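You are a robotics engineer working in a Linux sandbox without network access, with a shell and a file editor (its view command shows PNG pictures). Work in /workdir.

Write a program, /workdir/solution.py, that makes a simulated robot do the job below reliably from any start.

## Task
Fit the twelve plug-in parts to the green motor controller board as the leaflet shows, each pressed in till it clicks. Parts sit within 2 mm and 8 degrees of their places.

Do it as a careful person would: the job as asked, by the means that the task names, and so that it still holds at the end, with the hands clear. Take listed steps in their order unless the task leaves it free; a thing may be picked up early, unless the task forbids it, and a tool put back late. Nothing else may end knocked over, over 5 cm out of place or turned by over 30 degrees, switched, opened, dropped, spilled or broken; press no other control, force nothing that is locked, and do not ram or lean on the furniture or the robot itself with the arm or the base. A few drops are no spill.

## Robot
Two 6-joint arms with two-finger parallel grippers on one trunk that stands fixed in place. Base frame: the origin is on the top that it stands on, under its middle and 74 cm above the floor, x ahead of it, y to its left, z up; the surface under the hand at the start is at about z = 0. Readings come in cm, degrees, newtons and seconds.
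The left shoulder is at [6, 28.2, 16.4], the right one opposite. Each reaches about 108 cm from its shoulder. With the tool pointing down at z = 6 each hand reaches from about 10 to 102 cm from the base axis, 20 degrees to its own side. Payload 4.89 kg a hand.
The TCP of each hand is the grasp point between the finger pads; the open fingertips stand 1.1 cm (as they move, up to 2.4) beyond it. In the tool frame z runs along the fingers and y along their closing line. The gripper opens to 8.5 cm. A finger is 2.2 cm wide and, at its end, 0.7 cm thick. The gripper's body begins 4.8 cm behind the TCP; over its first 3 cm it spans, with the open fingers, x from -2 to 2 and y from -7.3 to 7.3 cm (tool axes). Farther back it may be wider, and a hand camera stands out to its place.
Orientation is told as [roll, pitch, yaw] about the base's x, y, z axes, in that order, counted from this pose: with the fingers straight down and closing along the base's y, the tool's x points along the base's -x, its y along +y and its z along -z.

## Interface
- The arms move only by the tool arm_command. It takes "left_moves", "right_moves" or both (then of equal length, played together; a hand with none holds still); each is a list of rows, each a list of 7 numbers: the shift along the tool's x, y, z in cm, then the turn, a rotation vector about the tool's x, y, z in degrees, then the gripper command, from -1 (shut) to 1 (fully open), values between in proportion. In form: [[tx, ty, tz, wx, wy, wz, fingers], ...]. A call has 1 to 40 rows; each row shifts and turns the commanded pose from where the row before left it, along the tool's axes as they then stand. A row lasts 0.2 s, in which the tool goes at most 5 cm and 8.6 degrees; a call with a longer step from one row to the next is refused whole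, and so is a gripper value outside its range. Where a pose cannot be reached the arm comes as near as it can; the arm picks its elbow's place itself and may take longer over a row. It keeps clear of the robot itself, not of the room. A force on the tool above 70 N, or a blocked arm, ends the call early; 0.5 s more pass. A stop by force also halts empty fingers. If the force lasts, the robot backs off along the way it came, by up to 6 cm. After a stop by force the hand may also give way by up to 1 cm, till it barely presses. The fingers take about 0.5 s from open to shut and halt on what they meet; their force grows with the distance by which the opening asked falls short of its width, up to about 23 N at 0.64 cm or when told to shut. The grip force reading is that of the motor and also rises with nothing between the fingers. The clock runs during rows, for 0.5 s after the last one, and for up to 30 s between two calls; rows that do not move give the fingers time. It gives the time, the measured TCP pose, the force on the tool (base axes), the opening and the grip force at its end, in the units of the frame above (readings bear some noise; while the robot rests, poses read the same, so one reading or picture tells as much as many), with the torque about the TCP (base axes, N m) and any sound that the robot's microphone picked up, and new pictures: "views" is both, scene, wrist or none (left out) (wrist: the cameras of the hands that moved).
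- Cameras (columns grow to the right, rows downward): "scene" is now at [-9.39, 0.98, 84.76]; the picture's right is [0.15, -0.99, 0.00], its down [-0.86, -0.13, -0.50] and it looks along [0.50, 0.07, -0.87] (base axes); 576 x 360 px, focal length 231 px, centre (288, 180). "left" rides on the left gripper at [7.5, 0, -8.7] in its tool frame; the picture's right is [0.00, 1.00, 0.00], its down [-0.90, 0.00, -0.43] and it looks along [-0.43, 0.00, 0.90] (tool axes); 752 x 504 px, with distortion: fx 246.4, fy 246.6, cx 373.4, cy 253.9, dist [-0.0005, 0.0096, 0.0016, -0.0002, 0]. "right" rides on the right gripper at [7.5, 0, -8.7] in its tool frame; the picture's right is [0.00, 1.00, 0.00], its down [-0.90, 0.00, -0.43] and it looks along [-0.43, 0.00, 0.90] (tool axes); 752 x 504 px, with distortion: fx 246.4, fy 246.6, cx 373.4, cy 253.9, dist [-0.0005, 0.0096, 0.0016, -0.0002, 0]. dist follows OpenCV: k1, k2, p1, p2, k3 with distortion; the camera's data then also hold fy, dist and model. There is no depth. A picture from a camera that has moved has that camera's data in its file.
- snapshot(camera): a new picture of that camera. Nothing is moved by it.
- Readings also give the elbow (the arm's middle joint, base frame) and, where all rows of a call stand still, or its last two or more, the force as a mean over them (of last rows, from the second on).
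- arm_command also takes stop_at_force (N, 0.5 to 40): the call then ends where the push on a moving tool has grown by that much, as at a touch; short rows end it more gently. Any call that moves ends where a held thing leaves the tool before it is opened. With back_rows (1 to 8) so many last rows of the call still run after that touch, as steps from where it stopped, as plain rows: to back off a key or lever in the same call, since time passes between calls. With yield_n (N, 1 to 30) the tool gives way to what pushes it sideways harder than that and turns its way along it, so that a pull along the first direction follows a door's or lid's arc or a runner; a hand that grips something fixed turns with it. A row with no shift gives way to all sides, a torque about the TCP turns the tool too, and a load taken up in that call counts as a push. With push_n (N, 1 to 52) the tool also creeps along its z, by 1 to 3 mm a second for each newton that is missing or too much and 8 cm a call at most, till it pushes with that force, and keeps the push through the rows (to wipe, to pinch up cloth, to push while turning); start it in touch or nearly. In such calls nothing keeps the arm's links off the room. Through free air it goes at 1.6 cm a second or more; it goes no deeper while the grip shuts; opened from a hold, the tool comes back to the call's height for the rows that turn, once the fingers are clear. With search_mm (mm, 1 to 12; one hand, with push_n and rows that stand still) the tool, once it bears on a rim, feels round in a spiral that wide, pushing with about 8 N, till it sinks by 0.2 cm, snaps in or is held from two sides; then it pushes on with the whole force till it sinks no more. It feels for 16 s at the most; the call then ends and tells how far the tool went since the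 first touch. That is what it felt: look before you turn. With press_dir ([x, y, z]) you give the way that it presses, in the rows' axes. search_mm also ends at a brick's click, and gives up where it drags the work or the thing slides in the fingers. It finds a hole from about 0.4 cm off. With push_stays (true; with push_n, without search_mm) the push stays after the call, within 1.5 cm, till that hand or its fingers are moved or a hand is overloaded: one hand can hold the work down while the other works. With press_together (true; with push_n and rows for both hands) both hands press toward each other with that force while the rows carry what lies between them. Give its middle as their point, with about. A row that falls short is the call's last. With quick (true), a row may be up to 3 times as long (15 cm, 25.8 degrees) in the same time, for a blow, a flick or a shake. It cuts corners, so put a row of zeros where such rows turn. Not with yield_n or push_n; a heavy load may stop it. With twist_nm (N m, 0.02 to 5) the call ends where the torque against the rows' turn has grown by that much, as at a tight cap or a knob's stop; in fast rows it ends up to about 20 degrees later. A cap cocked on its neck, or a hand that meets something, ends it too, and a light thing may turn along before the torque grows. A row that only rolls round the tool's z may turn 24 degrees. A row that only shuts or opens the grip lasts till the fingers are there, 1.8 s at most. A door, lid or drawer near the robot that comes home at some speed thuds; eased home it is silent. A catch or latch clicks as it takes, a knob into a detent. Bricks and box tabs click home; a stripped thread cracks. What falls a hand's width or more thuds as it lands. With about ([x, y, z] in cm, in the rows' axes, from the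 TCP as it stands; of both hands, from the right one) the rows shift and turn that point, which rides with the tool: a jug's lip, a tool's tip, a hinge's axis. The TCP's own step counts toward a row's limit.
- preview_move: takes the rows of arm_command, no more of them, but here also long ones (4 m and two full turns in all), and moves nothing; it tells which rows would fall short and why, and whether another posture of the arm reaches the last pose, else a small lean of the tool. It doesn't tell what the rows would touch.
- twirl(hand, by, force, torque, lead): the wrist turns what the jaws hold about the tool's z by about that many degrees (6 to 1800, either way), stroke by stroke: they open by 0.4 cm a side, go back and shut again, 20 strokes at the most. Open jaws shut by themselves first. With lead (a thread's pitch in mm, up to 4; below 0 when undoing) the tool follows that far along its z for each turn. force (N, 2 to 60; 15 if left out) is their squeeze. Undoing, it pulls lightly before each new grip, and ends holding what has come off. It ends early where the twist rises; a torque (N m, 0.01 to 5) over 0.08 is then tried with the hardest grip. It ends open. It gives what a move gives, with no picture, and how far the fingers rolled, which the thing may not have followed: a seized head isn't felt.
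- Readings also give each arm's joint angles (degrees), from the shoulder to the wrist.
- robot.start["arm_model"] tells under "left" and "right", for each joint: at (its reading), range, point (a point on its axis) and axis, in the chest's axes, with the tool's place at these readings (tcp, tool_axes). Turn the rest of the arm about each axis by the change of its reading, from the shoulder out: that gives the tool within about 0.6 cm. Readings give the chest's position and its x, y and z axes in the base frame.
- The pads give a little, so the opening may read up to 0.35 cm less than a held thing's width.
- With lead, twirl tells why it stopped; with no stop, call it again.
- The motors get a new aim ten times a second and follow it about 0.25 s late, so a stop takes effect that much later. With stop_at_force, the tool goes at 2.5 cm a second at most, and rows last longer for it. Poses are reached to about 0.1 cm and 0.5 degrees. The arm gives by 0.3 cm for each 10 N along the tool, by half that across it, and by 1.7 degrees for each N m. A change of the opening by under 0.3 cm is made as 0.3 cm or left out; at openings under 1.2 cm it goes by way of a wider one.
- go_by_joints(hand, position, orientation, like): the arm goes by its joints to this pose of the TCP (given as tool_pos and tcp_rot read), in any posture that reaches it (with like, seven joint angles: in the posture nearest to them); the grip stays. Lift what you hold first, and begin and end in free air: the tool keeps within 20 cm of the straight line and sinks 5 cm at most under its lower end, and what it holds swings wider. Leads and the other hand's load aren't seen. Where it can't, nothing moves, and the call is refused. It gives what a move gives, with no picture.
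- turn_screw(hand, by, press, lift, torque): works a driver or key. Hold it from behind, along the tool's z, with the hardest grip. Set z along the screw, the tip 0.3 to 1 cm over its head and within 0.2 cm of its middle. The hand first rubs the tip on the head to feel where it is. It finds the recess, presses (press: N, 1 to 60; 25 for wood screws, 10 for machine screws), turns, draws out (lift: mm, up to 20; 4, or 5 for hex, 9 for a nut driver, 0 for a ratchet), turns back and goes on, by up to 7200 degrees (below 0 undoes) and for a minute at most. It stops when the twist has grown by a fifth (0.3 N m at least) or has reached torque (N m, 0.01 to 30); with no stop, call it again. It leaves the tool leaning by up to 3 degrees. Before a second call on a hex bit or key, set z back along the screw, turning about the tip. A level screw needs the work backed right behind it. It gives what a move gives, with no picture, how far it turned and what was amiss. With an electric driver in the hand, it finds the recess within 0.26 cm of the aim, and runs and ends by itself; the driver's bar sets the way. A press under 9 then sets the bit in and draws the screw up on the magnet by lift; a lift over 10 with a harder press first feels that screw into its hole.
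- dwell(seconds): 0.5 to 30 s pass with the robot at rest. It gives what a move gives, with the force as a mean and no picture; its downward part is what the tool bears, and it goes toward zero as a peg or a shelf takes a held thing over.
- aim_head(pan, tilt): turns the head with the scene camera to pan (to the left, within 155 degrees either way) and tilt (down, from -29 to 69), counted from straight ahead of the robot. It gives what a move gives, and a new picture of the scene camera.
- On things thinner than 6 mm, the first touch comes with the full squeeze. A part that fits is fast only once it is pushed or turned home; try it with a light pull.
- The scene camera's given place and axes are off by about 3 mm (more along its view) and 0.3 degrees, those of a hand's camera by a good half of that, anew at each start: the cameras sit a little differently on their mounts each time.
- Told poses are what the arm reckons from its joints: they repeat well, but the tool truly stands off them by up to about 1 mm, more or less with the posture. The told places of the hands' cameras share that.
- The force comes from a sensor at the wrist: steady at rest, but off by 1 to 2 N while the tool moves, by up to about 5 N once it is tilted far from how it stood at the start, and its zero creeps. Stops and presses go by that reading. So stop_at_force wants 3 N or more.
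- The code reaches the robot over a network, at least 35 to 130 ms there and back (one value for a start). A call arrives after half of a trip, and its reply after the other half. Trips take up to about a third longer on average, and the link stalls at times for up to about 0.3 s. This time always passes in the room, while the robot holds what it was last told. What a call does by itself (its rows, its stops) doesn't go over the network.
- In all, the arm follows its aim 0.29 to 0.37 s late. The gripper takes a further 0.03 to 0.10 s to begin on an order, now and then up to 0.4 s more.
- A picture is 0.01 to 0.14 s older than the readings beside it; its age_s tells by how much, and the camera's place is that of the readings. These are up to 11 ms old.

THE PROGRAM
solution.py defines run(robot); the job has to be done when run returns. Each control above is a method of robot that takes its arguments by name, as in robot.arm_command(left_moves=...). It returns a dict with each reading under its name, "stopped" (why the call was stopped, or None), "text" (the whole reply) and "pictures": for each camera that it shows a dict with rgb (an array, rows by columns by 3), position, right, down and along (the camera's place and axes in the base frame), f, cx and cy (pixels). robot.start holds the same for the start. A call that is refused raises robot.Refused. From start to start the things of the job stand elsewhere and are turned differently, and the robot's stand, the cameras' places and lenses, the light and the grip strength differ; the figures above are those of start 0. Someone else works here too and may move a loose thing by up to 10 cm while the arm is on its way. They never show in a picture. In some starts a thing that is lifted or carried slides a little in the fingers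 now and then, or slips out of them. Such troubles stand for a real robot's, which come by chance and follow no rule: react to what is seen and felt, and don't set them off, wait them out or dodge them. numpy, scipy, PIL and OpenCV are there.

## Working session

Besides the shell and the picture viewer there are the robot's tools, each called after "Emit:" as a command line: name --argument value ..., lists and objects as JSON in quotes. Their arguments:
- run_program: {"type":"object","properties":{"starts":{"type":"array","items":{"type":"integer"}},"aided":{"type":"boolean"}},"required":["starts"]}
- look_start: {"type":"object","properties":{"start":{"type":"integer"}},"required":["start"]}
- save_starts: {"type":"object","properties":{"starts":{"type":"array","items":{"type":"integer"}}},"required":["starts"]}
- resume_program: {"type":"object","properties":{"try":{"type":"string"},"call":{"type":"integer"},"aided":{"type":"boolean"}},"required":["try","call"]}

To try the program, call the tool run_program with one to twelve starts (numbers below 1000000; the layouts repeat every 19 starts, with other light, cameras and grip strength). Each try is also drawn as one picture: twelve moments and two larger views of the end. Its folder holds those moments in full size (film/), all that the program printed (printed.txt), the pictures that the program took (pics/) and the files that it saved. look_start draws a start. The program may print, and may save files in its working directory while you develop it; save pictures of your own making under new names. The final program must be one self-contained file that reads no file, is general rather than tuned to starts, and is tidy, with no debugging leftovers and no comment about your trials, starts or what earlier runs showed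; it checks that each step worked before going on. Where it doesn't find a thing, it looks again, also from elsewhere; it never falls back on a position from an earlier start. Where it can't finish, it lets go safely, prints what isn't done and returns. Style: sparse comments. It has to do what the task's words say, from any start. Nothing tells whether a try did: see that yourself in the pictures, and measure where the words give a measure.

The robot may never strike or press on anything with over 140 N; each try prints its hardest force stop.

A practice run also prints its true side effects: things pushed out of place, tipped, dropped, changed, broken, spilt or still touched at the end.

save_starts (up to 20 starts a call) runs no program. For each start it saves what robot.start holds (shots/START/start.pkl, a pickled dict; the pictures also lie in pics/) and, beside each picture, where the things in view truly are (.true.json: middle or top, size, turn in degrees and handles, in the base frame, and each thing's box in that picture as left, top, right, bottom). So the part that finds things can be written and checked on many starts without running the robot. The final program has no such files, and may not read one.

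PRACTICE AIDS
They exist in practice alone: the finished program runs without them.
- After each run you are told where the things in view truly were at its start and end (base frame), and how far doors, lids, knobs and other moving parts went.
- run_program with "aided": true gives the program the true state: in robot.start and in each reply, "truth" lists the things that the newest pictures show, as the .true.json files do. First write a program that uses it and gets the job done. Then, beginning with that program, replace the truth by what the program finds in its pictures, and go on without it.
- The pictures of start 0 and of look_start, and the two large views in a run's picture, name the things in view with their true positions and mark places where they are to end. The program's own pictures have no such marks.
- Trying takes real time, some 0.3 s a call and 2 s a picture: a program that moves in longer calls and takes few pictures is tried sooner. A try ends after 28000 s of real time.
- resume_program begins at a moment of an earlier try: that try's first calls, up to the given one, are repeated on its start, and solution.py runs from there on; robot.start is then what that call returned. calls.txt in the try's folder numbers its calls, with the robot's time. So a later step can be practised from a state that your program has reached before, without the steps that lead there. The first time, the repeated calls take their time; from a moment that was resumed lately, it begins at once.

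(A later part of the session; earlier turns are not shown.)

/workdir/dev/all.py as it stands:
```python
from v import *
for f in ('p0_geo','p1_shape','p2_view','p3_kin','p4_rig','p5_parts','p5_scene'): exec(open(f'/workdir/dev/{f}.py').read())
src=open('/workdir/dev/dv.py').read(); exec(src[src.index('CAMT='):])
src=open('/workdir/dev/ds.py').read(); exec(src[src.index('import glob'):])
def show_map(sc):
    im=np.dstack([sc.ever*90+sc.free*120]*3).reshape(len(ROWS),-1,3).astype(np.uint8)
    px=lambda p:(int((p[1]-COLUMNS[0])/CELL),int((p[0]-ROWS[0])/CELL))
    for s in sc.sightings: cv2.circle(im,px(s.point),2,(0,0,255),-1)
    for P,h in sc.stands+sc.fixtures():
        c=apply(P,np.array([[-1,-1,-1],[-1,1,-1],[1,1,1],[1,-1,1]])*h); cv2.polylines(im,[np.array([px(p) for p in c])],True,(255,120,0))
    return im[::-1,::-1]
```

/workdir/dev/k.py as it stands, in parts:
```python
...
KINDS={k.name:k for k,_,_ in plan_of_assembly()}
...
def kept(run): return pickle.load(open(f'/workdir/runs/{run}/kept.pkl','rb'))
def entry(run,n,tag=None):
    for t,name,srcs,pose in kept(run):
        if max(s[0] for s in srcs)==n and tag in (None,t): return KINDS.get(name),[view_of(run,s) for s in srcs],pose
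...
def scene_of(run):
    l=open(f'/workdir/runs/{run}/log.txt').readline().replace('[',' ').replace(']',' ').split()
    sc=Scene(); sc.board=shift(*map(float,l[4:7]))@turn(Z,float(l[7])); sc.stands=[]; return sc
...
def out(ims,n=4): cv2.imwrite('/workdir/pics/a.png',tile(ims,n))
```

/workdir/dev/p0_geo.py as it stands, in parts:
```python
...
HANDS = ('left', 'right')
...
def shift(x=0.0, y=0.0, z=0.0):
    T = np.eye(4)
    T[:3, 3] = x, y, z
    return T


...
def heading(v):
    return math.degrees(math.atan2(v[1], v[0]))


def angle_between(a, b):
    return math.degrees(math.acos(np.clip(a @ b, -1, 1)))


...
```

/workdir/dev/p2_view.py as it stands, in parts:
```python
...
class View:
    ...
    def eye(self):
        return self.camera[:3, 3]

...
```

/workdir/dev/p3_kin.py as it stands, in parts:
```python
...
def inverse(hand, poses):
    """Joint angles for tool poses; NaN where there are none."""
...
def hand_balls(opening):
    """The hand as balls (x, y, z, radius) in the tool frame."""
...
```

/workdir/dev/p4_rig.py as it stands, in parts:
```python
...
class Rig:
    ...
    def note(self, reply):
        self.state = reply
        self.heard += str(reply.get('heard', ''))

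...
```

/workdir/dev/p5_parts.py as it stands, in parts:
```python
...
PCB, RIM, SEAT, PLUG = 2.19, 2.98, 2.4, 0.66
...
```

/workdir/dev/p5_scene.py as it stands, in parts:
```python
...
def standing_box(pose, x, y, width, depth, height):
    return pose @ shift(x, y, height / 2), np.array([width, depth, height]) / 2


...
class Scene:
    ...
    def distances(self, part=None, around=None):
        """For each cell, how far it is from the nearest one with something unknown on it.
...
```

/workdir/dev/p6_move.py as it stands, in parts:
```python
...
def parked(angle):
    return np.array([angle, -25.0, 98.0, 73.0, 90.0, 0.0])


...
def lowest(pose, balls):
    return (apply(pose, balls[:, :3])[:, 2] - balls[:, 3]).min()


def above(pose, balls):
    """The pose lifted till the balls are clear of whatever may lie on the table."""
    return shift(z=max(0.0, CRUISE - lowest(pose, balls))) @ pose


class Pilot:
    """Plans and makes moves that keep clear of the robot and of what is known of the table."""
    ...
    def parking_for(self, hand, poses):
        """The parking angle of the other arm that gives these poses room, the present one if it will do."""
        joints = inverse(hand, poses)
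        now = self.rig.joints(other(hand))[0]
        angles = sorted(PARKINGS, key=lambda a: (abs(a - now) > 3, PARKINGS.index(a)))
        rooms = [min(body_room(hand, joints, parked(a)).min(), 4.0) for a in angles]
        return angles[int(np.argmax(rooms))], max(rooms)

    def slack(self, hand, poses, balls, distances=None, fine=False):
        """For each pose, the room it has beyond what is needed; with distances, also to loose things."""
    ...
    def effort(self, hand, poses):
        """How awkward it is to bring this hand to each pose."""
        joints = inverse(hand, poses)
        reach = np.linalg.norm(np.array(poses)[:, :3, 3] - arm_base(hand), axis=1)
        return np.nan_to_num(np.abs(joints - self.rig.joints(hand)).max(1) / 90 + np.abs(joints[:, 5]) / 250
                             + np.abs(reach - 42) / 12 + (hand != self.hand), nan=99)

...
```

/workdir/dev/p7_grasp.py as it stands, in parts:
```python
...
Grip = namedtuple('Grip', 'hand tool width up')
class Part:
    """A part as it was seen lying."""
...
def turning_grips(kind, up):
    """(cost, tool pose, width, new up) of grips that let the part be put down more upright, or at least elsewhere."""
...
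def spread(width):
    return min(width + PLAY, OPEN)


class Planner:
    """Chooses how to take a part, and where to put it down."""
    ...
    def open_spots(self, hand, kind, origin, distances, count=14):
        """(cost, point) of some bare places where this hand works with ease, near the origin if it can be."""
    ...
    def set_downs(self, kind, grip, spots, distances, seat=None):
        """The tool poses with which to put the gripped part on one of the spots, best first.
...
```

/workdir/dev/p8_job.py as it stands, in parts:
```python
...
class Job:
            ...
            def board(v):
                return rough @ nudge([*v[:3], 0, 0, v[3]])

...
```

```bash
cd /workdir/dev; head -1 ../runs/015_start10/log.txt | cut -c1-80; head -1 ../runs/015_start6/log.txt | cut -c1-80; cat > t3.py <<'E'
from k import *
for f in ('p6_move','p7_grasp'): exec(open(f'/workdir/dev/{f}.py').read())
class R:
    def joints(s,h): return parked(-60)
run='015_start10'
k,vs,P=entry(run,419,'look')
sc=scene_of(run)
for v in vs: sc.note(v)
pl=Pilot(R(),sc); pn=Planner(pl)
part=Part(k,P,vs); d=sc.distances(part)
print(P.round(2))
for hand in HANDS:
  for c,tool,w,up in turning_grips(k,part.up):
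    pose=P@tool; balls=hand_balls(spread(w))
    j=inverse(hand,[pose])
    print(hand,round(c,1),round(angle_between(pose[:3,2],-Z)),round(w,2),up.round(1),'slack',pl.slack(hand,[pose,above(pose,balls)],balls,d).round(2),pl.slack(hand,[pose,above(pose,balls)],balls).round(2),'park',pl.parking_for(hand,[pose]),pl.effort(hand,[pose]).round(1),j.round())
out([cv2.resize(v.rgb.astype(np.uint8)[:,:,::-1],None,fx=.7,fy=.7) for v in vs],2)
E
python t3.py
```

```text
85 board 10 0.53 [22.8  5.1 -0. ] -90.18 [[0.16, 0.01, -0.11, 0.01, 0.03, -0.14]
86 board 10 0.57 [37.76 -0.04 -0.  ] -90.16 [[-0.07, -0.06, -0.11, -0.01, 0.04, 
[[  0.87  -0.    -0.5   23.88]
 [ -0.5   -0.    -0.87 -13.67]
 [  0.     1.    -0.     0.64]
 [  0.     0.     0.     1.  ]]Traceback (most recent call last):
  File "/workdir/dev/t3.py", line 16, in <module>
    print(hand,round(c,1),round(angle_between(pose[:3,2],-Z)),round(w,2),up.round(1),'slack',pl.slack(hand,[pose,above(pose,balls)],balls,d).round(2),pl.slack(hand,[pose,above(pose,balls)],balls).round(2),'park',pl.parking_for(hand,[pose]),pl.effort(hand,[pose]).round(1),j.round())
                                                                                             ~~~~~~~~^^^^^^^^^^^^^^^^^^^^^^^^^^^^^^^^^^^^^^^
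  File "<string>", line 50, in slack
  File "<string>", line 136, in box_rooms
    return _nx.concatenate(arrays, 1)
           ~~~~~~~~~~~~~~~^^^^^^^^^^^
ValueError: need at least one array to concatenate
```

View /workdir/pics/a.png

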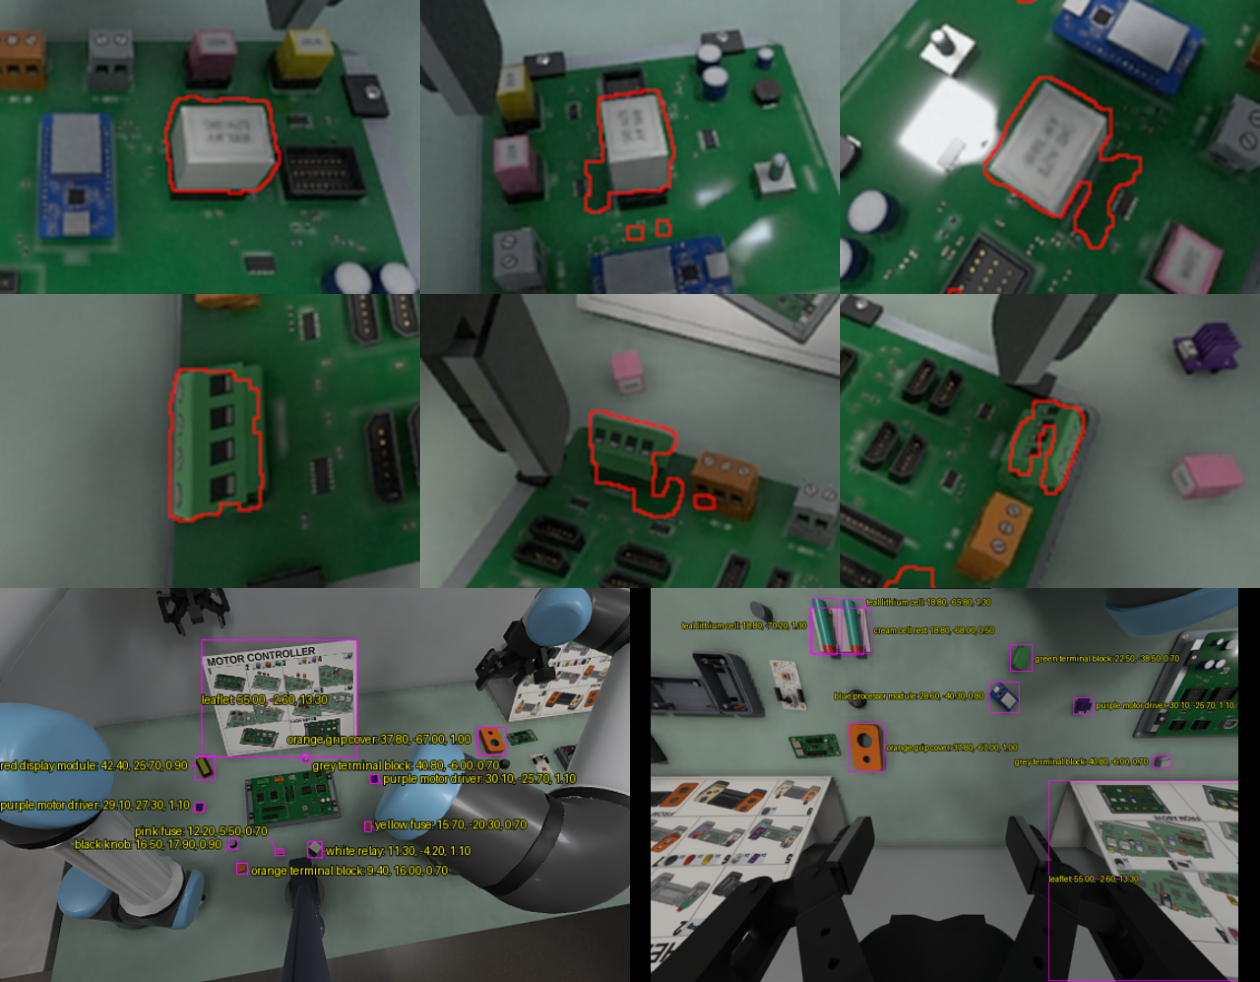

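```bash
cd /workdir/dev; sed -i 's/^for v in vs: sc.note(v)/sc.stands=[standing_box(np.eye(4),80,0,20,200,100)]\nfor v in vs: sc.note(v)/' t3.py; python t3.py
```

```text
[[  0.87  -0.    -0.5   23.88]
 [ -0.5   -0.    -0.87 -13.67]
 [  0.     1.    -0.     0.64]
 [  0.     0.     0.     1.  ]]
left 11.3 0 1.51 [ 0.  1. -0.] slack [3.96 5.26] [4.06 5.31] park (-60, 4.0) [4.] [[ 60.  28. 106. 134.  90. -60.]]
left 12.4 20 1.51 [ 0.  1. -0.] slack [2.67 5.16] [4.59 5.42] park (-110, 4.0) [4.1] [[ 67.  34.  94. 115. 106. -51.]]
left 13.3 35 1.51 [ 0.  1. -0.] slack [1.62 4.43] [4.67 5.62] park (-110, 4.0) [4.1] [[ 71.  40.  83.  99. 116. -43.]]
left 13.9 45 1.51 [ 0.  1. -0.] slack [1.09 3.9 ] [4.3 5.3] park (-150, np.float64(0.6148085071336267)) [4.2] [[ 73.  46.  76.  87. 121. -37.]]
left 14.5 55 1.51 [ 0.  1. -0.] slack [0.69 2.68] [1.81 2.68] park (-150, np.float64(-3.7228517456648147)) [4.2] [[ 75.  52.  68.  74. 126. -30.]]
left 0.5 35 1.51 [0. 0. 1.] slack [1.62 4.43] [4.69 5.64] park (-110, 4.0) [4.1] [[ 71.  41.  83.  99. 116. -43.]]
left 0.1 45 1.51 [0. 0. 1.] slack [1.09 3.9 ] [4.3 5.3] park (-150, np.float64(0.6148085071336267)) [4.2] [[ 73.  46.  76.  87. 121. -37.]]
left 0.3 55 1.51 [0. 0. 1.] slack [0.69 2.68] [1.81 2.68] park (-150, np.float64(-3.7228517456648147)) [4.2] [[ 75.  52.  68.  74. 126. -30.]]
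left 11.3 0 1.51 [ 0.  1. -0.] slack [3.96 5.26] [4.06 5.31] park (-110, 4.0) [4.3] [[ 60.  28. 106. 134.  90. 120.]]
left 12.4 20 1.51 [ 0.  1. -0.] slack [2.89 5.46] [2.89 5.49] park (-60, 4.0) [4.1] [[ 52.  25. 117. 149.  71. 113.]]
left 13.3 35 1.51 [ 0.  1. -0.] slack [1.73 4.66] [1.73 4.66] park (-60, 4.0) [4.] [[ 45.  26. 123. 160.  56. 108.]]
left 13.9 45 1.51 [ 0.  1. -0.] slack [0.8  4.03] [0.8  4.03] park (-60, 4.0) [4.] [[ 41.  29. 126. 166.  46. 106.]]
left 14.5 55 1.51 [ 0.  1. -0.] slack [-0.19  3.36] [-0.19  3.36] park (-60, 4.0) [3.9] [[ 38.  34. 128. 173.  36. 103.]]
left 11.3 0 2.19 [0. 1. 0.] slack [2.84 4.41] [2.84 4.41] park (-60, 4.0) [4.7] [[  60.   27.  107.  134.   90. -150.]]
left 12.4 20 2.19 [0. 1. 0.] slack [2.14 4.53] [2.14 4.53] park (-60, 4.0) [4.6] [[  65.   26.  118.  161.  101. -147.]]
left 13.3 35 2.19 [0. 1. 0.] slack [1.51 2.46] [1.51 2.46] park (-60, np.float64(2.784113789092806)) [4.6] [[  69.   30.  124.  183.  111. -146.]]
left 13.9 45 2.19 [0. 1. 0.] slack [-0.97 -0.07] [-0.97 -0.07] park (-60, np.float64(0.2309074398744695)) [4.6] [[  72.   36.  125.  198.  118. -148.]]
left 14.5 55 2.19 [0. 1. 0.] slack [-3.33 -2.53] [-3.33 -2.53] park (-60, np.float64(-2.132551664335608)) [4.6] [[  74.   43.  125.  214.  125. -151.]]
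left 11.3 0 2.19 [0. 1. 0.] slack [2.84 4.41] [2.84 4.41] park (-60, 4.0) [3.9] [[ 60.  27. 107. 134.  90.  30.]]
left 12.4 20 2.19 [0. 1. 0.] slack [2.89 4.61] [3.66 4.61] park (-60, 4.0) [3.9] [[ 56.  34.  93. 108.  81.  25.]]
left 13.3 35 2.19 [0. 1. 0.] slack [1.66 4.43] [3.82 4.84] park (-60, 4.0) [3.8] [[54. 41. 81. 89. 77. 20.]]
left 13.9 45 2.19 [0. 1. 0.] slack [0.56 3.74] [3.93 5.  ] park (-60, 4.0) [3.8] [[53. 47. 72. 76. 74. 16.]]
left 14.5 55 2.19 [0. 1. 0.] slack [-0.26  3.2 ] [4.05 5.02] park (-60, 4.0) [3.8] [[52. 53. 64. 64. 72. 13.]]
right 11.3 0 1.51 [ 0.  1. -0.] slack [3.96 5.26] [4.06 5.31] park (-60, 4.0) [3.1] [[ 33.  -5. 149. 145.  90. 153.]]
right 12.4 20 1.51 [ 0.  1. -0.] slack [-4.78 -2.14] [-4.78 -2.14] park (-60, np.float64(-3.5789564075142577)) [3.] [[ 21. -10. 165. 170.  78. 143.]]
right 13.3 35 1.51 [ 0.  1. -0.] slack [-100.2   -10.55] [-100.2   -10.55] park (-60, np.float64(-99.0)) [99.] [[  4.  nan  nan  nan  62. 130.]]
right 13.9 45 1.51 [ 0.  1. -0.] slack [-39.19 -19.7 ] [-39.19 -19.7 ] park (-60, np.float64(-37.98979425250181)) [2.5] [[ -23. -131.  171.   46.   45.  100.]]
right 14.5 55 1.51 [ 0.  1. -0.] slack [-100.2 -100.2] [-100.2 -100.2] park (-60, np.float64(-99.0)) [99.] [[nan nan nan nan nan nan]]
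right 0.5 35 1.51 [0. 0. 1.] slack [-100.2   -10.56] [-100.2   -10.56] park (-60, np.float64(-99.0)) [99.] [[  4.  nan  nan  nan  62. 130.]]
right 0.1 45 1.51 [0. 0. 1.] slack [-39.19 -19.7 ] [-39.19 -19.7 ] park (-60, np.float64(-37.98979425250181)) [2.5] [[ -23. -131.  171.   46.   45.  100.]]
right 0.3 55 1.51 [0. 0. 1.] slack [-100.2 -100.2] [-100.2 -100.2] park (-60, np.float64(-99.0)) [99.] [[nan nan nan nan nan nan]]
right 11.3 0 1.51 [ 0.  1. -0.] slack [3.96 5.26] [4.06 5.31] park (-60, 4.0) [2.] [[ 33.  -5. 149. 145.  90. -27.]]
right 12.4 20 1.51 [ 0.  1. -0.] slack [2.89 5.46] [2.89 5.49] park (-60, 4.0) [1.9] [[ 39.   5. 134. 121.  97. -20.]]
right 13.3 35 1.51 [ 0.  1. -0.] slack [1.73 4.66] [1.73 4.66] park (-60, 4.0) [1.9] [[ 42.  15. 124. 105. 100. -15.]]
right 13.9 45 1.51 [ 0.  1. -0.] slack [0.8  4.03] [0.8  4.03] park (-60, 4.0) [1.9] [[ 43.  21. 117.  95. 102. -12.]]
right 14.5 55 1.51 [ 0.  1. -0.] slack [-0.19  3.36] [-0.19  3.36] park (-60, 4.0) [1.9] [[ 44.  28. 111.  85. 103.  -9.]]
right 11.3 0 2.19 [0. 1. 0.] slack [2.84 4.41] [2.84 4.41] park (-60, 4.0) [2.6] [[  33.   -4.  149.  145.   90. -117.]]
right 12.4 20 2.19 [0. 1. 0.] slack [2.14 4.53] [2.14 4.53] park (-60, 4.0) [2.4] [[  49.    1.  149.  154.  110. -101.]]
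right 13.3 35 2.19 [0. 1. 0.] slack [1.51 4.39] [1.51 4.39] park (-60, 4.0) [2.5] [[ 60.   9. 147. 155. 125. -89.]]
right 13.9 45 2.19 [0. 1. 0.] slack [0.72 3.07] [0.72 3.07] park (-60, np.float64(3.4249789585527797)) [2.5] [[ 66.  14. 145. 153. 135. -81.]]
right 14.5 55 2.19 [0. 1. 0.] slack [-1.76 -0.93] [-1.76 -0.93] park (-60, np.float64(-0.5646125995102524)) [2.5] [[ 71.  20. 143. 147. 143. -71.]]
right 11.3 0 2.19 [0. 1. 0.] slack [2.84 4.41] [2.84 4.41] park (-60, 4.0) [2.1] [[ 33.  -4. 149. 145.  90.  63.]]
right 12.4 20 2.19 [0. 1. 0.] slack [2.89 4.61] [3.66 4.61] park (-60, 4.0) [1.9] [[ 19.  -4. 146. 129.  75.  48.]]
right 13.3 35 2.19 [0. 1. 0.] slack [1.66 4.43] [3.82 4.84] park (-60, 4.0) [1.7] [[ 12.   2. 142. 116.  68.  36.]]
right 13.9 45 2.19 [0. 1. 0.] slack [0.56 3.74] [3.93 5.  ] park (-60, 4.0) [1.7] [[  8.   8. 138. 108.  64.  29.]]
right 14.5 55 2.19 [0. 1. 0.] slack [-0.26  3.2 ] [4.05 5.02] park (-60, 4.0) [1.6] [[  5.  14. 135. 100.  62.  22.]]
```

```bash
cd /workdir/dev; cat > t4.py <<'E'
from k import *
for f in ('p6_move','p7_grasp'): exec(open(f'/workdir/dev/{f}.py').read())
np.set_printoptions(suppress=True, legacy='1.25', linewidth=200)
for k in KINDS.values():
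    print(k.name)
    for rest in k.rests:
        for twin in k.symmetry[:2]:
            up=(rest@twin)[2,:3]
            if up[2]>0.97: continue
            g=[x for x in turning_grips(k,up) if x[3][2]>up[2]+0.1]
            print('  ',up.round(2),[(round(angle_between(t[:3,2],-up)),round(angle_between(t[:3,2],-u)),round(w,1),round(angle_between(u,Z)), round(lowest(rest@twin@t,hand_balls(spread(w))),2)) for c,t,w,u in sorted(g,key=lambda x:x[0])[:5]])
E
python t4.py; sed -n '/green terminal block [0-9]/,+75p' ../runs/015_start6/log.txt | grep -v "held\|true tool" | cut -c1-150
```

```text
grey terminal block
   [0. 1. 0.] [(45, 45, 1.7, 0, 0.23), (55, 35, 1.7, 0, 0.22), (35, 55, 1.7, 0, 0.23)]
   [-1.  0.  0.] [(45, 45, 1.4, 0, 0.23), (55, 35, 1.4, 0, 0.22), (35, 55, 1.4, 0, 0.23)]
   [1. 0. 0.] [(45, 45, 1.4, 0, 0.23), (55, 35, 1.4, 0, 0.22), (35, 55, 1.4, 0, 0.23)]
   [ 0. -1.  0.] [(45, 45, 1.7, 0, 0.24), (55, 35, 1.7, 0, 0.23), (35, 55, 1.7, 0, 0.24)]
   [ 0.  0. -1.] [(45, 45, 1.7, 90, 0.23), (45, 45, 1.7, 90, 0.23), (45, 45, 1.4, 90, 0.22), (45, 45, 1.4, 90, 0.22), (55, 35, 1.7, 90, 0.22)]
orange terminal block
   [0. 1. 0.] [(45, 45, 2.4, 0, 0.25), (55, 35, 2.4, 0, 0.24), (35, 55, 2.4, 0, 0.26)]
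   [-1.  0.  0.] [(45, 45, 1.4, 0, 0.23), (55, 35, 1.4, 0, 0.22), (35, 55, 1.4, 0, 0.23)]
   [1. 0. 0.] [(45, 45, 1.4, 0, 0.23), (55, 35, 1.4, 0, 0.22), (35, 55, 1.4, 0, 0.23)]
   [ 0. -1.  0.] [(45, 45, 2.4, 0, 0.26), (55, 35, 2.4, 0, 0.25), (35, 55, 2.4, 0, 0.27)]
   [ 0.  0. -1.] [(45, 45, 2.4, 90, 0.25), (45, 45, 2.4, 90, 0.25), (45, 45, 1.4, 90, 0.22), (45, 45, 1.4, 90, 0.22), (55, 35, 2.4, 90, 0.24)]
green terminal block
   [0. 1. 0.] [(45, 45, 3.2, 0, 0.28), (55, 35, 3.2, 0, 0.26), (35, 55, 3.2, 0, 0.29)]
   [-1.  0.  0.] [(45, 45, 1.4, 0, 0.42), (55, 35, 1.4, 0, 0.38), (35, 55, 1.4, 0, 0.51)]
   [1. 0. 0.] [(45, 45, 1.4, 0, 0.42), (55, 35, 1.4, 0, 0.38), (35, 55, 1.4, 0, 0.51)]
   [ 0. -1.  0.] [(45, 45, 3.2, 0, 0.29), (55, 35, 3.2, 0, 0.27), (35, 55, 3.2, 0, 0.3)]
   [ 0.  0. -1.] [(45, 45, 3.2, 90, 0.28), (45, 45, 3.2, 90, 0.28), (45, 45, 1.4, 90, 0.22), (45, 45, 1.4, 90, 0.22), (55, 35, 3.2, 90, 0.26)]
yellow fuse
   [0. 1. 0.] [(45, 45, 1.5, 0, 0.23), (55, 35, 1.5, 0, 0.22), (35, 55, 1.5, 0, 0.23)]
   [ 0. -1.  0.] [(45, 45, 1.5, 0, 0.23), (55, 35, 1.5, 0, 0.22), (35, 55, 1.5, 0, 0.23)]
   [-1.  0.  0.] [(45, 45, 1.3, 0, 0.22), (55, 35, 1.3, 0, 0.22), (35, 55, 1.3, 0, 0.23)]
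   [1. 0. 0.] [(45, 45, 1.3, 0, 0.22), (55, 35, 1.3, 0, 0.22), (35, 55, 1.3, 0, 0.23)]
   [ 0.  0. -1.] [(45, 45, 1.5, 90, 0.22), (45, 45, 1.5, 90, 0.22), (45, 45, 1.3, 90, 0.21), (45, 45, 1.3, 90, 0.21), (55, 35, 1.5, 90, 0.21)]
   [ 0.  0. -1.] [(45, 45, 1.5, 90, 0.22), (45, 45, 1.5, 90, 0.22), (45, 45, 1.3, 90, 0.21), (45, 45, 1.3, 90, 0.21), (55, 35, 1.5, 90, 0.21)]
pink fuse
   [0. 1. 0.] [(45, 45, 1.5, 0, 0.23), (55, 35, 1.5, 0, 0.22), (35, 55, 1.5, 0, 0.23)]
   [ 0. -1.  0.] [(45, 45, 1.5, 0, 0.23), (55, 35, 1.5, 0, 0.22), (35, 55, 1.5, 0, 0.23)]
   [-1.  0.  0.] [(45, 45, 1.3, 0, 0.22), (55, 35, 1.3, 0, 0.22), (35, 55, 1.3, 0, 0.23)]
   [1. 0. 0.] [(45, 45, 1.3, 0, 0.22), (55, 35, 1.3, 0, 0.22), (35, 55, 1.3, 0, 0.23)]
   [ 0.  0. -1.] [(45, 45, 1.5, 90, 0.22), (45, 45, 1.5, 90, 0.22), (45, 45, 1.3, 90, 0.21), (45, 45, 1.3, 90, 0.21), (55, 35, 1.5, 90, 0.21)]
   [ 0.  0. -1.] [(45, 45, 1.5, 90, 0.22), (45, 45, 1.5, 90, 0.22), (45, 45, 1.3, 90, 0.21), (45, 45, 1.3, 90, 0.21), (55, 35, 1.5, 90, 0.21)]
processor module
   [0.93 0.   0.37] [(35, 33, 5.0, 0, 0.58), (45, 23, 5.0, 0, 0.5), (20, 48, 5.0, 0, 0.79), (55, 13, 5.0, 0, 0.4)]
   [-0.93  0.    0.37] [(35, 33, 5.0, 0, 0.58), (45, 23, 5.0, 0, 0.5), (20, 48, 5.0, 0, 0.79), (55, 13, 5.0, 0, 0.4)]
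   [ 0.    1.   -0.08] [(45, 50, 2.7, 0, 1.31), (55, 40, 2.7, 0, 1.26)]
   [-0.86  0.   -0.5 ] [(55, 55, 5.0, 10, 0.33), (35, 17, 5.0, 68, 0.39), (20, 32, 5.0, 68, 0.48), (45, 7, 5.0, 68, 0.36), (55, 3, 5.0, 68, 0.33)]
   [ 0.86  0.   -0.5 ] [(55, 55, 5.0, 10, 0.33), (35, 17, 5.0, 68, 0.39), (20, 32, 5.0, 68, 0.48), (45, 7, 5.0, 68, 0.36), (55, 3, 5.0, 68, 0.33)]
   [ 0.  0. -1.] [(55, 55, 5.0, 70, 0.33), (55, 55, 5.0, 70, 0.33), (45, 40, 2.7, 95, 0.27), (35, 50, 2.7, 95, 0.28), (55, 30, 2.7, 95, 0.26)]
motor driver
   [0.   0.85 0.52] [(35, 24, 2.1, 0, 0.43), (20, 39, 2.1, 0, 0.57), (45, 14, 2.1, 0, 0.33), (55, 4, 2.1, 0, 0.24)]
   [ 0.   -0.85  0.52] [(35, 24, 2.1, 0, 0.43), (20, 39, 2.1, 0, 0.57), (45, 14, 2.1, 0, 0.33), (55, 4, 2.1, 0, 0.24)]
   [ 0.    1.   -0.07] [(45, 49, 2.1, 0, 0.25), (55, 39, 2.1, 0, 0.24), (20, 15, 2.1, 59, 0.43), (35, 0, 2.1, 59, 0.26), (0, 35, 2.1, 59, 0.92)]
   [ 0.98  0.   -0.19] [(55, 46, 2.6, 0, 0.25), (45, 56, 2.6, 0, 0.27)]
   [-0.98  0.   -0.19] [(55, 46, 2.6, 0, 0.25), (45, 56, 2.6, 0, 0.27)]
   [ 0.   -0.88 -0.47] [(55, 55, 2.1, 8, 0.24), (35, 24, 2.1, 59, 0.26), (20, 39, 2.1, 59, 0.41), (45, 14, 2.1, 59, 0.25), (55, 4, 2.1, 59, 0.24)]
   [ 0.   0.8 -0.6] [(35, 33, 2.1, 59, 0.31), (45, 23, 2.1, 59, 0.25), (20, 48, 2.1, 59, 0.53), (55, 13, 2.1, 59, 0.24), (20, 13, 2.1, 94, 0.43)]
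   [ 0.  0. -1.] [(55, 55, 2.1, 70, 0.24), (55, 55, 2.1, 70, 0.24), (45, 41, 2.1, 94, 0.25), (35, 51, 2.1, 94, 0.3), (55, 31, 2.1, 94, 0.24)]
relay
   [0. 1. 0.] [(45, 45, 2.8, 0, 0.27), (55, 35, 2.8, 0, 0.26), (35, 55, 2.8, 0, 0.29)]
   [ 0. -1.  0.] [(45, 45, 2.8, 0, 0.27), (55, 35, 2.8, 0, 0.26), (35, 55, 2.8, 0, 0.29)]
   [1. 0. 0.] [(45, 45, 2.1, 0, 0.25), (55, 35, 2.1, 0, 0.24), (35, 55, 2.1, 0, 0.34)]
   [-1. -0.  0.] [(45, 45, 2.1, 0, 0.25), (55, 35, 2.1, 0, 0.24), (35, 55, 2.1, 0, 0.34)]
   [ 0.  0. -1.] [(45, 45, 2.8, 90, 0.27), (45, 45, 2.8, 90, 0.27), (45, 45, 2.1, 90, 0.25), (45, 45, 2.1, 90, 0.25), (55, 35, 2.8, 90, 0.26)]
   [ 0.  0. -1.] [(45, 45, 2.8, 90, 0.27), (45, 45, 2.8, 90, 0.27), (45, 45, 2.1, 90, 0.25), (45, 45, 2.1, 90, 0.25), (55, 35, 2.8, 90, 0.26)]
display module
   [0.   0.84 0.54] [(35, 23, 7.6, 0, 0.93), (20, 38, 7.6, 0, 1.24), (45, 13, 7.6, 0, 0.73), (55, 3, 7.6, 0, 0.55)]
   [ 0.   -0.84  0.54] [(35, 23, 7.6, 0, 0.93), (20, 38, 7.6, 0, 1.24), (45, 13, 7.6, 0, 0.73), (55, 3, 7.6, 0, 0.55)]
   [ 0.  0. -1.] [(55, 55, 7.6, 70, 0.38), (55, 55, 7.6, 70, 0.38)]
knob
   [-0.92  0.38  0.  ] [(45, 45, 2.2, 0, 0.25), (55, 35, 2.2, 0, 0.24), (35, 55, 2.2, 0, 0.26)]
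   [-0.79  0.61  0.  ] [(45, 45, 2.2, 0, 0.25), (55, 35, 2.2, 0, 0.24), (35, 55, 2.2, 0, 0.26)]
   [ 0.  0. -1.] [(45, 45, 2.2, 90, 0.25), (45, 45, 2.2, 90, 0.25), (45, 45, 2.2, 90, 0.25), (45, 45, 2.2, 90, 0.25), (55, 35, 2.2, 90, 0.24)]
   [ 0.  0. -1.] [(45, 45, 2.2, 90, 0.25), (45, 45, 2.2, 90, 0.25), (45, 45, 2.2, 90, 0.25), (45, 45, 2.2, 90, 0.25), (55, 35, 2.2, 90, 0.24)]
264 green terminal block 428.4
268   look left [24.3 -7.2  1. ] up [ 0.  1. -0.] margin 0.7 [0.95]
272   look left [24.3 -7.   0.7] up [ 0.  1. -0.] margin 1.5 [0.95, 0.93]
281   pick left tilt 45 w 3.2 to [0. 0. 1.] share 0.94 support 0.37 gap [0.14 0.44]
296   put [23.33 -8.1   1.1 ] tilt 43 dz 0.04
303   look left [23.4 -8.3  1. ] up [-0. -0.  1.] margin 0.6 [0.88]
307   look left [23.2 -8.   1. ] up [-0. -0.  1.] margin 2.4 [0.89, 0.85]
314   pick left tilt 0 w 1.39 to None share 0.87 support 0.61 gap [0.03 0.13]
338   strays [1775  156  110   51]
342   snatch left [43.9  7.6  5.5] 3.7 of [43.8  7.7  4. ] [2.6 3.6 4.2]
353   put [38.81 20.13  1.11] tilt 0 dz 0.06
364   look left [39.5 20.   1. ] up [ 0. -1.  0.] margin 0.3 [0.85]
368   look left [39.5 20.1  0.7] up [ 0. -1.  0.] margin 0.5 [0.83, 0.84]
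372   look left [39.5 20.1  0.7] up [ 0. -1.  0.] margin 1.0 [0.85, 0.84, 0.72]
379   pick left tilt 0 w 2.09 to [ 0. -1.  0.] share 0.82 support 0.51 gap [0.01 0.3 ]
394   put [39.55 20.03  0.64] tilt 0 dz -0.06
401   look left [39.7 20.3  1. ] up [-0. -1.  0.] margin 0.6 [0.85]
405   look left [39.6 20.1  0.7] up [-0. -1.  0.] margin 0.8 [0.84, 0.86]
409   look left [39.5 20.1  0.7] up [-0. -1.  0.] margin 1.3 [0.85, 0.86, 0.82]
416   pick left tilt 0 w 2.09 to [-0. -1.  0.] share 0.82 support 0.66 gap [0.03 0.16]
431   put [39.51 20.04  0.72] tilt 0 dz 0.02
438   look left [39.5 19.9  1. ] up [-0. -1.  0.] margin 0.2 [0.84]
442   look left [39.5 20.   0.7] up [ 0. -1.  0.] margin 0.3 [0.84, 0.81]
446   look left [39.5 20.   0.7] up [ 0. -1.  0.] margin 0.7 [0.84, 0.84, 0.75]
450   look left [39.5 20.   0.7] up [ 0. -1. -0.] margin 1.9 [0.85, 0.84, 0.76, 0.78]
457   pick left tilt 0 w 3.2 to [ 0. -1. -0.] share 0.75 support 0.54 gap [0.04 0.5 ]
472   put [39.76 20.1   0.69] tilt 1 dz -0.01
479   look left [40. 20.  1.] up [ 0. -1. -0.] margin 0.7 [0.76]
483   look left [39.8 20.1  0.7] up [ 0. -1.  0.] margin 1.3 [0.78, 0.84]
490   pick left tilt 0 w 2.09 to [ 0. -1.  0.] share 0.81 support 0.51 gap [0.06 0.09]
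505   put [39.81 20.12  0.72] tilt 1 dz 0.02
512   look left [39.9 20.3  1. ] up [ 0. -1. -0.] margin 0.4 [0.84]
516   look left [39.8 20.1  0.7] up [-0. -1.  0.] margin 0.5 [0.82, 0.86]
520   look left [39.8 20.1  0.7] up [-0. -1.  0.] margin 1.3 [0.82, 0.86, 0.84]
527   pick left tilt 0 w 2.09 to [-0. -1.  0.] share 0.86 support 0.66 gap [0.02 0.06]
542   put [39.75 20.1   0.69] tilt 0 dz -0.01
549   look left [39.8 20.   1. ] up [ 0. -1.  0.] margin 0.2 [0.84]
553   look left [39.8 20.1  0.7] up [ 0. -1.  0.] margin 0.4 [0.84, 0.84]
557   look left [39.8 20.1  0.7] up [ 0. -1.  0.] margin 0.6 [0.84, 0.84, 0.75]
561   look left [39.8 20.1  0.7] up [ 0. -1.  0.] margin 1.8 [0.84, 0.85, 0.74, 0.79]
568   pick left tilt 0 w 3.2 to [ 0. -1.  0.] share 0.75 support 0.5 gap [0.02 0.49]
583   put [40.2  20.09  0.69] tilt 1 dz -0.01
590   look left [40.4 20.1  1. ] up [ 0. -1. -0.] margin 0.9 [0.77]
594   look left [40.2 20.1  0.7] up [ 0. -1.  0.] margin 1.2 [0.78, 0.85]
601   pick left tilt 0 w 2.09 to [ 0. -1.  0.] share 0.81 support 0.5 gap [0.02 0.05]
```

```bash
cd /workdir/dev; cat > t3.py <<'E'
from k import *
np.set_printoptions(suppress=True, legacy='1.25', linewidth=200)
for f in ('p6_move','p7_grasp'): exec(open(f'/workdir/dev/{f}.py').read())
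class R:
    def joints(s,h): return parked(-60)
run=sys.argv[1]
k,vs,P=entry(run,int(sys.argv[2]),'look')
sc=scene_of(run)
sc.stands=[standing_box(np.eye(4),90,0,20,200,100)]
for v in vs: sc.note(v)
pl=Pilot(R(),sc); pn=Planner(pl)
part=Part(k,P,vs); d=sc.distances(part)
print(P.round(2))
for hand in HANDS:
  for c,tool,w,up in turning_grips(k,part.up):
    if up[2]<part.up[2]+.1: continue
    pose=P@tool; balls=hand_balls(spread(w))
    j=inverse(hand,[pose])
    print(hand,round(c,1),round(angle_between(pose[:3,2],-Z)),round(w,2),up.round(1),'slack',pl.slack(hand,[pose,above(pose,balls)],balls,d).round(2),pl.slack(hand,[pose,above(pose,balls)],balls).round(2),'park',pl.parking_for(hand,[pose]),pl.effort(hand,[pose]).round(1),j.round(),pose[:3,2].round(2))
out([cv2.resize(v.rgb.astype(np.uint8)[:,:,::-1],None,fx=.7,fy=.7) for v in vs[:2]],2)
E
python t3.py 015_start6 409; grep -n -i "short\|refus" ../runs/015_start6/calls.txt | head -5; sed -n 405,420p ../runs/015_start6/calls.txt | cut -c1-200; sed -n 417,427p ../runs/015_start10/calls.txt | cut -c1-200
```

```text
[[ 0.    0.    1.   38.5 ]
 [-1.    0.    0.   20.06]
 [-0.   -1.    0.    0.69]
 [ 0.    0.    0.    1.  ]]
left 0.5 35 3.2 [0. 0. 1.] slack [2.41 4.52] [2.41 4.52] park (-60, 4.0) [1.9] [[ 10.  22. 113. 100.  84.   8.]] [-0.57 -0.   -0.82]
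left 0.1 45 3.2 [0. 0. 1.] slack [1.02 4.52] [1.95 4.52] park (-60, 4.0) [1.8] [[  9.  28. 106.  89.  84.   6.]] [-0.71 -0.   -0.71]
left 0.3 55 3.2 [0. 0. 1.] slack [-0.76  3.17] [1.53 4.07] park (-60, 4.0) [1.8] [[  9.  34. 100.  79.  83.   5.]] [-0.82 -0.   -0.57]
right 0.5 35 3.2 [0. 0. 1.] slack [2.41 4.52] [2.41 4.52] park (-60, 4.0) [3.7] [[42. 51. 63. 86. 67. 36.]] [-0.57 -0.   -0.82]
right 0.1 45 3.2 [0. 0. 1.] slack [1.02 4.52] [1.95 4.52] park (-60, 4.0) [3.7] [[40. 57. 54. 74. 63. 31.]] [-0.71 -0.   -0.71]
right 0.3 55 3.2 [0. 0. 1.] slack [-0.76  3.17] [1.53 4.07] park (-60, 4.0) [3.7] [[39. 63. 45. 60. 59. 25.]] [-0.82 -0.   -0.57]
405 631.8 s snapshot
406 633.7 s preview_move
407 637.9 s arm_command
408 639.0 s dwell
409 639.1 s snapshot
410 642.8 s arm_command
411 644.5 s arm_command
412 644.6 s preview_move
413 646.8 s arm_command
414 646.9 s preview_move
415 648.0 s dwell
416 648.1 s snapshot
417 649.2 s arm_command
418 652.1 s arm_command
419 653.2 s dwell
420 654.7 s arm_command
417 698.1 s arm_command
418 699.2 s dwell
419 699.3 s snapshot
420 701.8 s arm_command
421 703.6 s arm_command
422 703.8 s preview_move
423 705.3 s arm_command
424 705.4 s preview_move
425 706.6 s dwell
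426 706.7 s snapshot
427 708.0 s arm_command
```

```bash
cd /workdir/dev; cat >> t3.py <<'E'
seat=sc.board@shift(-7.8,5.6,SEAT)
spots={h:pn.open_spots(h,k,part.centre,d) for h in HANDS}
print(spots['left'][:4])
for hand in HANDS:
  for c,tool,w,up in turning_grips(k,part.up):
    if up[2]<part.up[2]+.1: continue
    g=Grip(hand,tool,w,up)
    print(hand,c,len(pn.set_downs(k,g,spots[hand],d)),len(pn.set_downs(k,g,spots[hand],d,seat)))
for t,name,srcs,pose in kept(run):
    if t=='pick' and 370<srcs[0][0]<900: print(srcs[0][0],srcs[0][1],pose[:3,3].round(1),round(heading(pose[:3,2])),round(heading(srcs[0][3][:3,0])))
E
python t3.py 015_start6 409; grep -i "leaflet" ../runs/015_start6/*.txt | head -3 | cut -c1-300; ls ../runs/015_start6/; ls ../shots | head -30
```

```text
[[ 0.    0.    1.   38.5 ]
 [-1.    0.    0.   20.06]
 [-0.   -1.    0.    0.69]
 [ 0.    0.    0.    1.  ]]
left 0.5 35 3.2 [0. 0. 1.] slack [2.41 4.52] [2.41 4.52] park (-60, 4.0) [1.9] [[ 10.  22. 113. 100.  84.   8.]] [-0.57 -0.   -0.82]
left 0.1 45 3.2 [0. 0. 1.] slack [1.02 4.52] [1.95 4.52] park (-60, 4.0) [1.8] [[  9.  28. 106.  89.  84.   6.]] [-0.71 -0.   -0.71]
left 0.3 55 3.2 [0. 0. 1.] slack [-0.76  3.17] [1.53 4.07] park (-60, 4.0) [1.8] [[  9.  34. 100.  79.  83.   5.]] [-0.82 -0.   -0.57]
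right 0.5 35 3.2 [0. 0. 1.] slack [2.41 4.52] [2.41 4.52] park (-60, 4.0) [3.7] [[42. 51. 63. 86. 67. 36.]] [-0.57 -0.   -0.82]
right 0.1 45 3.2 [0. 0. 1.] slack [1.02 4.52] [1.95 4.52] park (-60, 4.0) [3.7] [[40. 57. 54. 74. 63. 31.]] [-0.71 -0.   -0.71]
right 0.3 55 3.2 [0. 0. 1.] slack [-0.76  3.17] [1.53 4.07] park (-60, 4.0) [3.7] [[39. 63. 45. 60. 59. 25.]] [-0.82 -0.   -0.57]
[(0.0, array([39.5468886 , 20.06285223,  0.        ])), (0.5892556509887896, array([37.0468886 , 22.56285223,  0.        ])), (0.5892556509887896, array([42.0468886 , 22.56285223,  0.        ])), (0.8333333333333334, array([39.5468886 , 25.06285223,  0.        ]))]
left 0.482128314687805 0 0
left 0.08212831468780502 19 19
left 0.322128314687805 70 70
right 0.482128314687805 0 0
right 0.08212831468780502 31 31
right 0.322128314687805 77 77
379 left [38.4 20.1  0.7] 0 90
416 left [38.5 20.1  0.7] 0 -90
457 left [38.5 20.   0.7] 0 0
490 left [38.7 20.1  0.7] 0 90
527 left [38.7 20.1  0.7] 0 -90
568 left [38.8 20.1  0.7] -1 0
601 left [39.1 20.1  0.7] 0 90
638 left [39.1 20.1  0.7] 0 -90
675 left [39.1 20.2  0.7] 0 90
712 left [39.  20.2  0.7] -1 -90
753 left [39.1 20.2  0.7] 0 0
786 left [39.4 20.2  0.7] 0 90
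823 left [39.5 20.1  0.7] 1 -89
864 left [39.5 20.1  0.7] 0 0
897 left [39.8 20.1  0.7] 1 91
calls.txt
film
film.png
kept.pkl
log.txt
pics
printed.txt
solution.py
0
1
10
11
12
13
14
15
16
17
18
2
3
4
5
6
7
8
9
```

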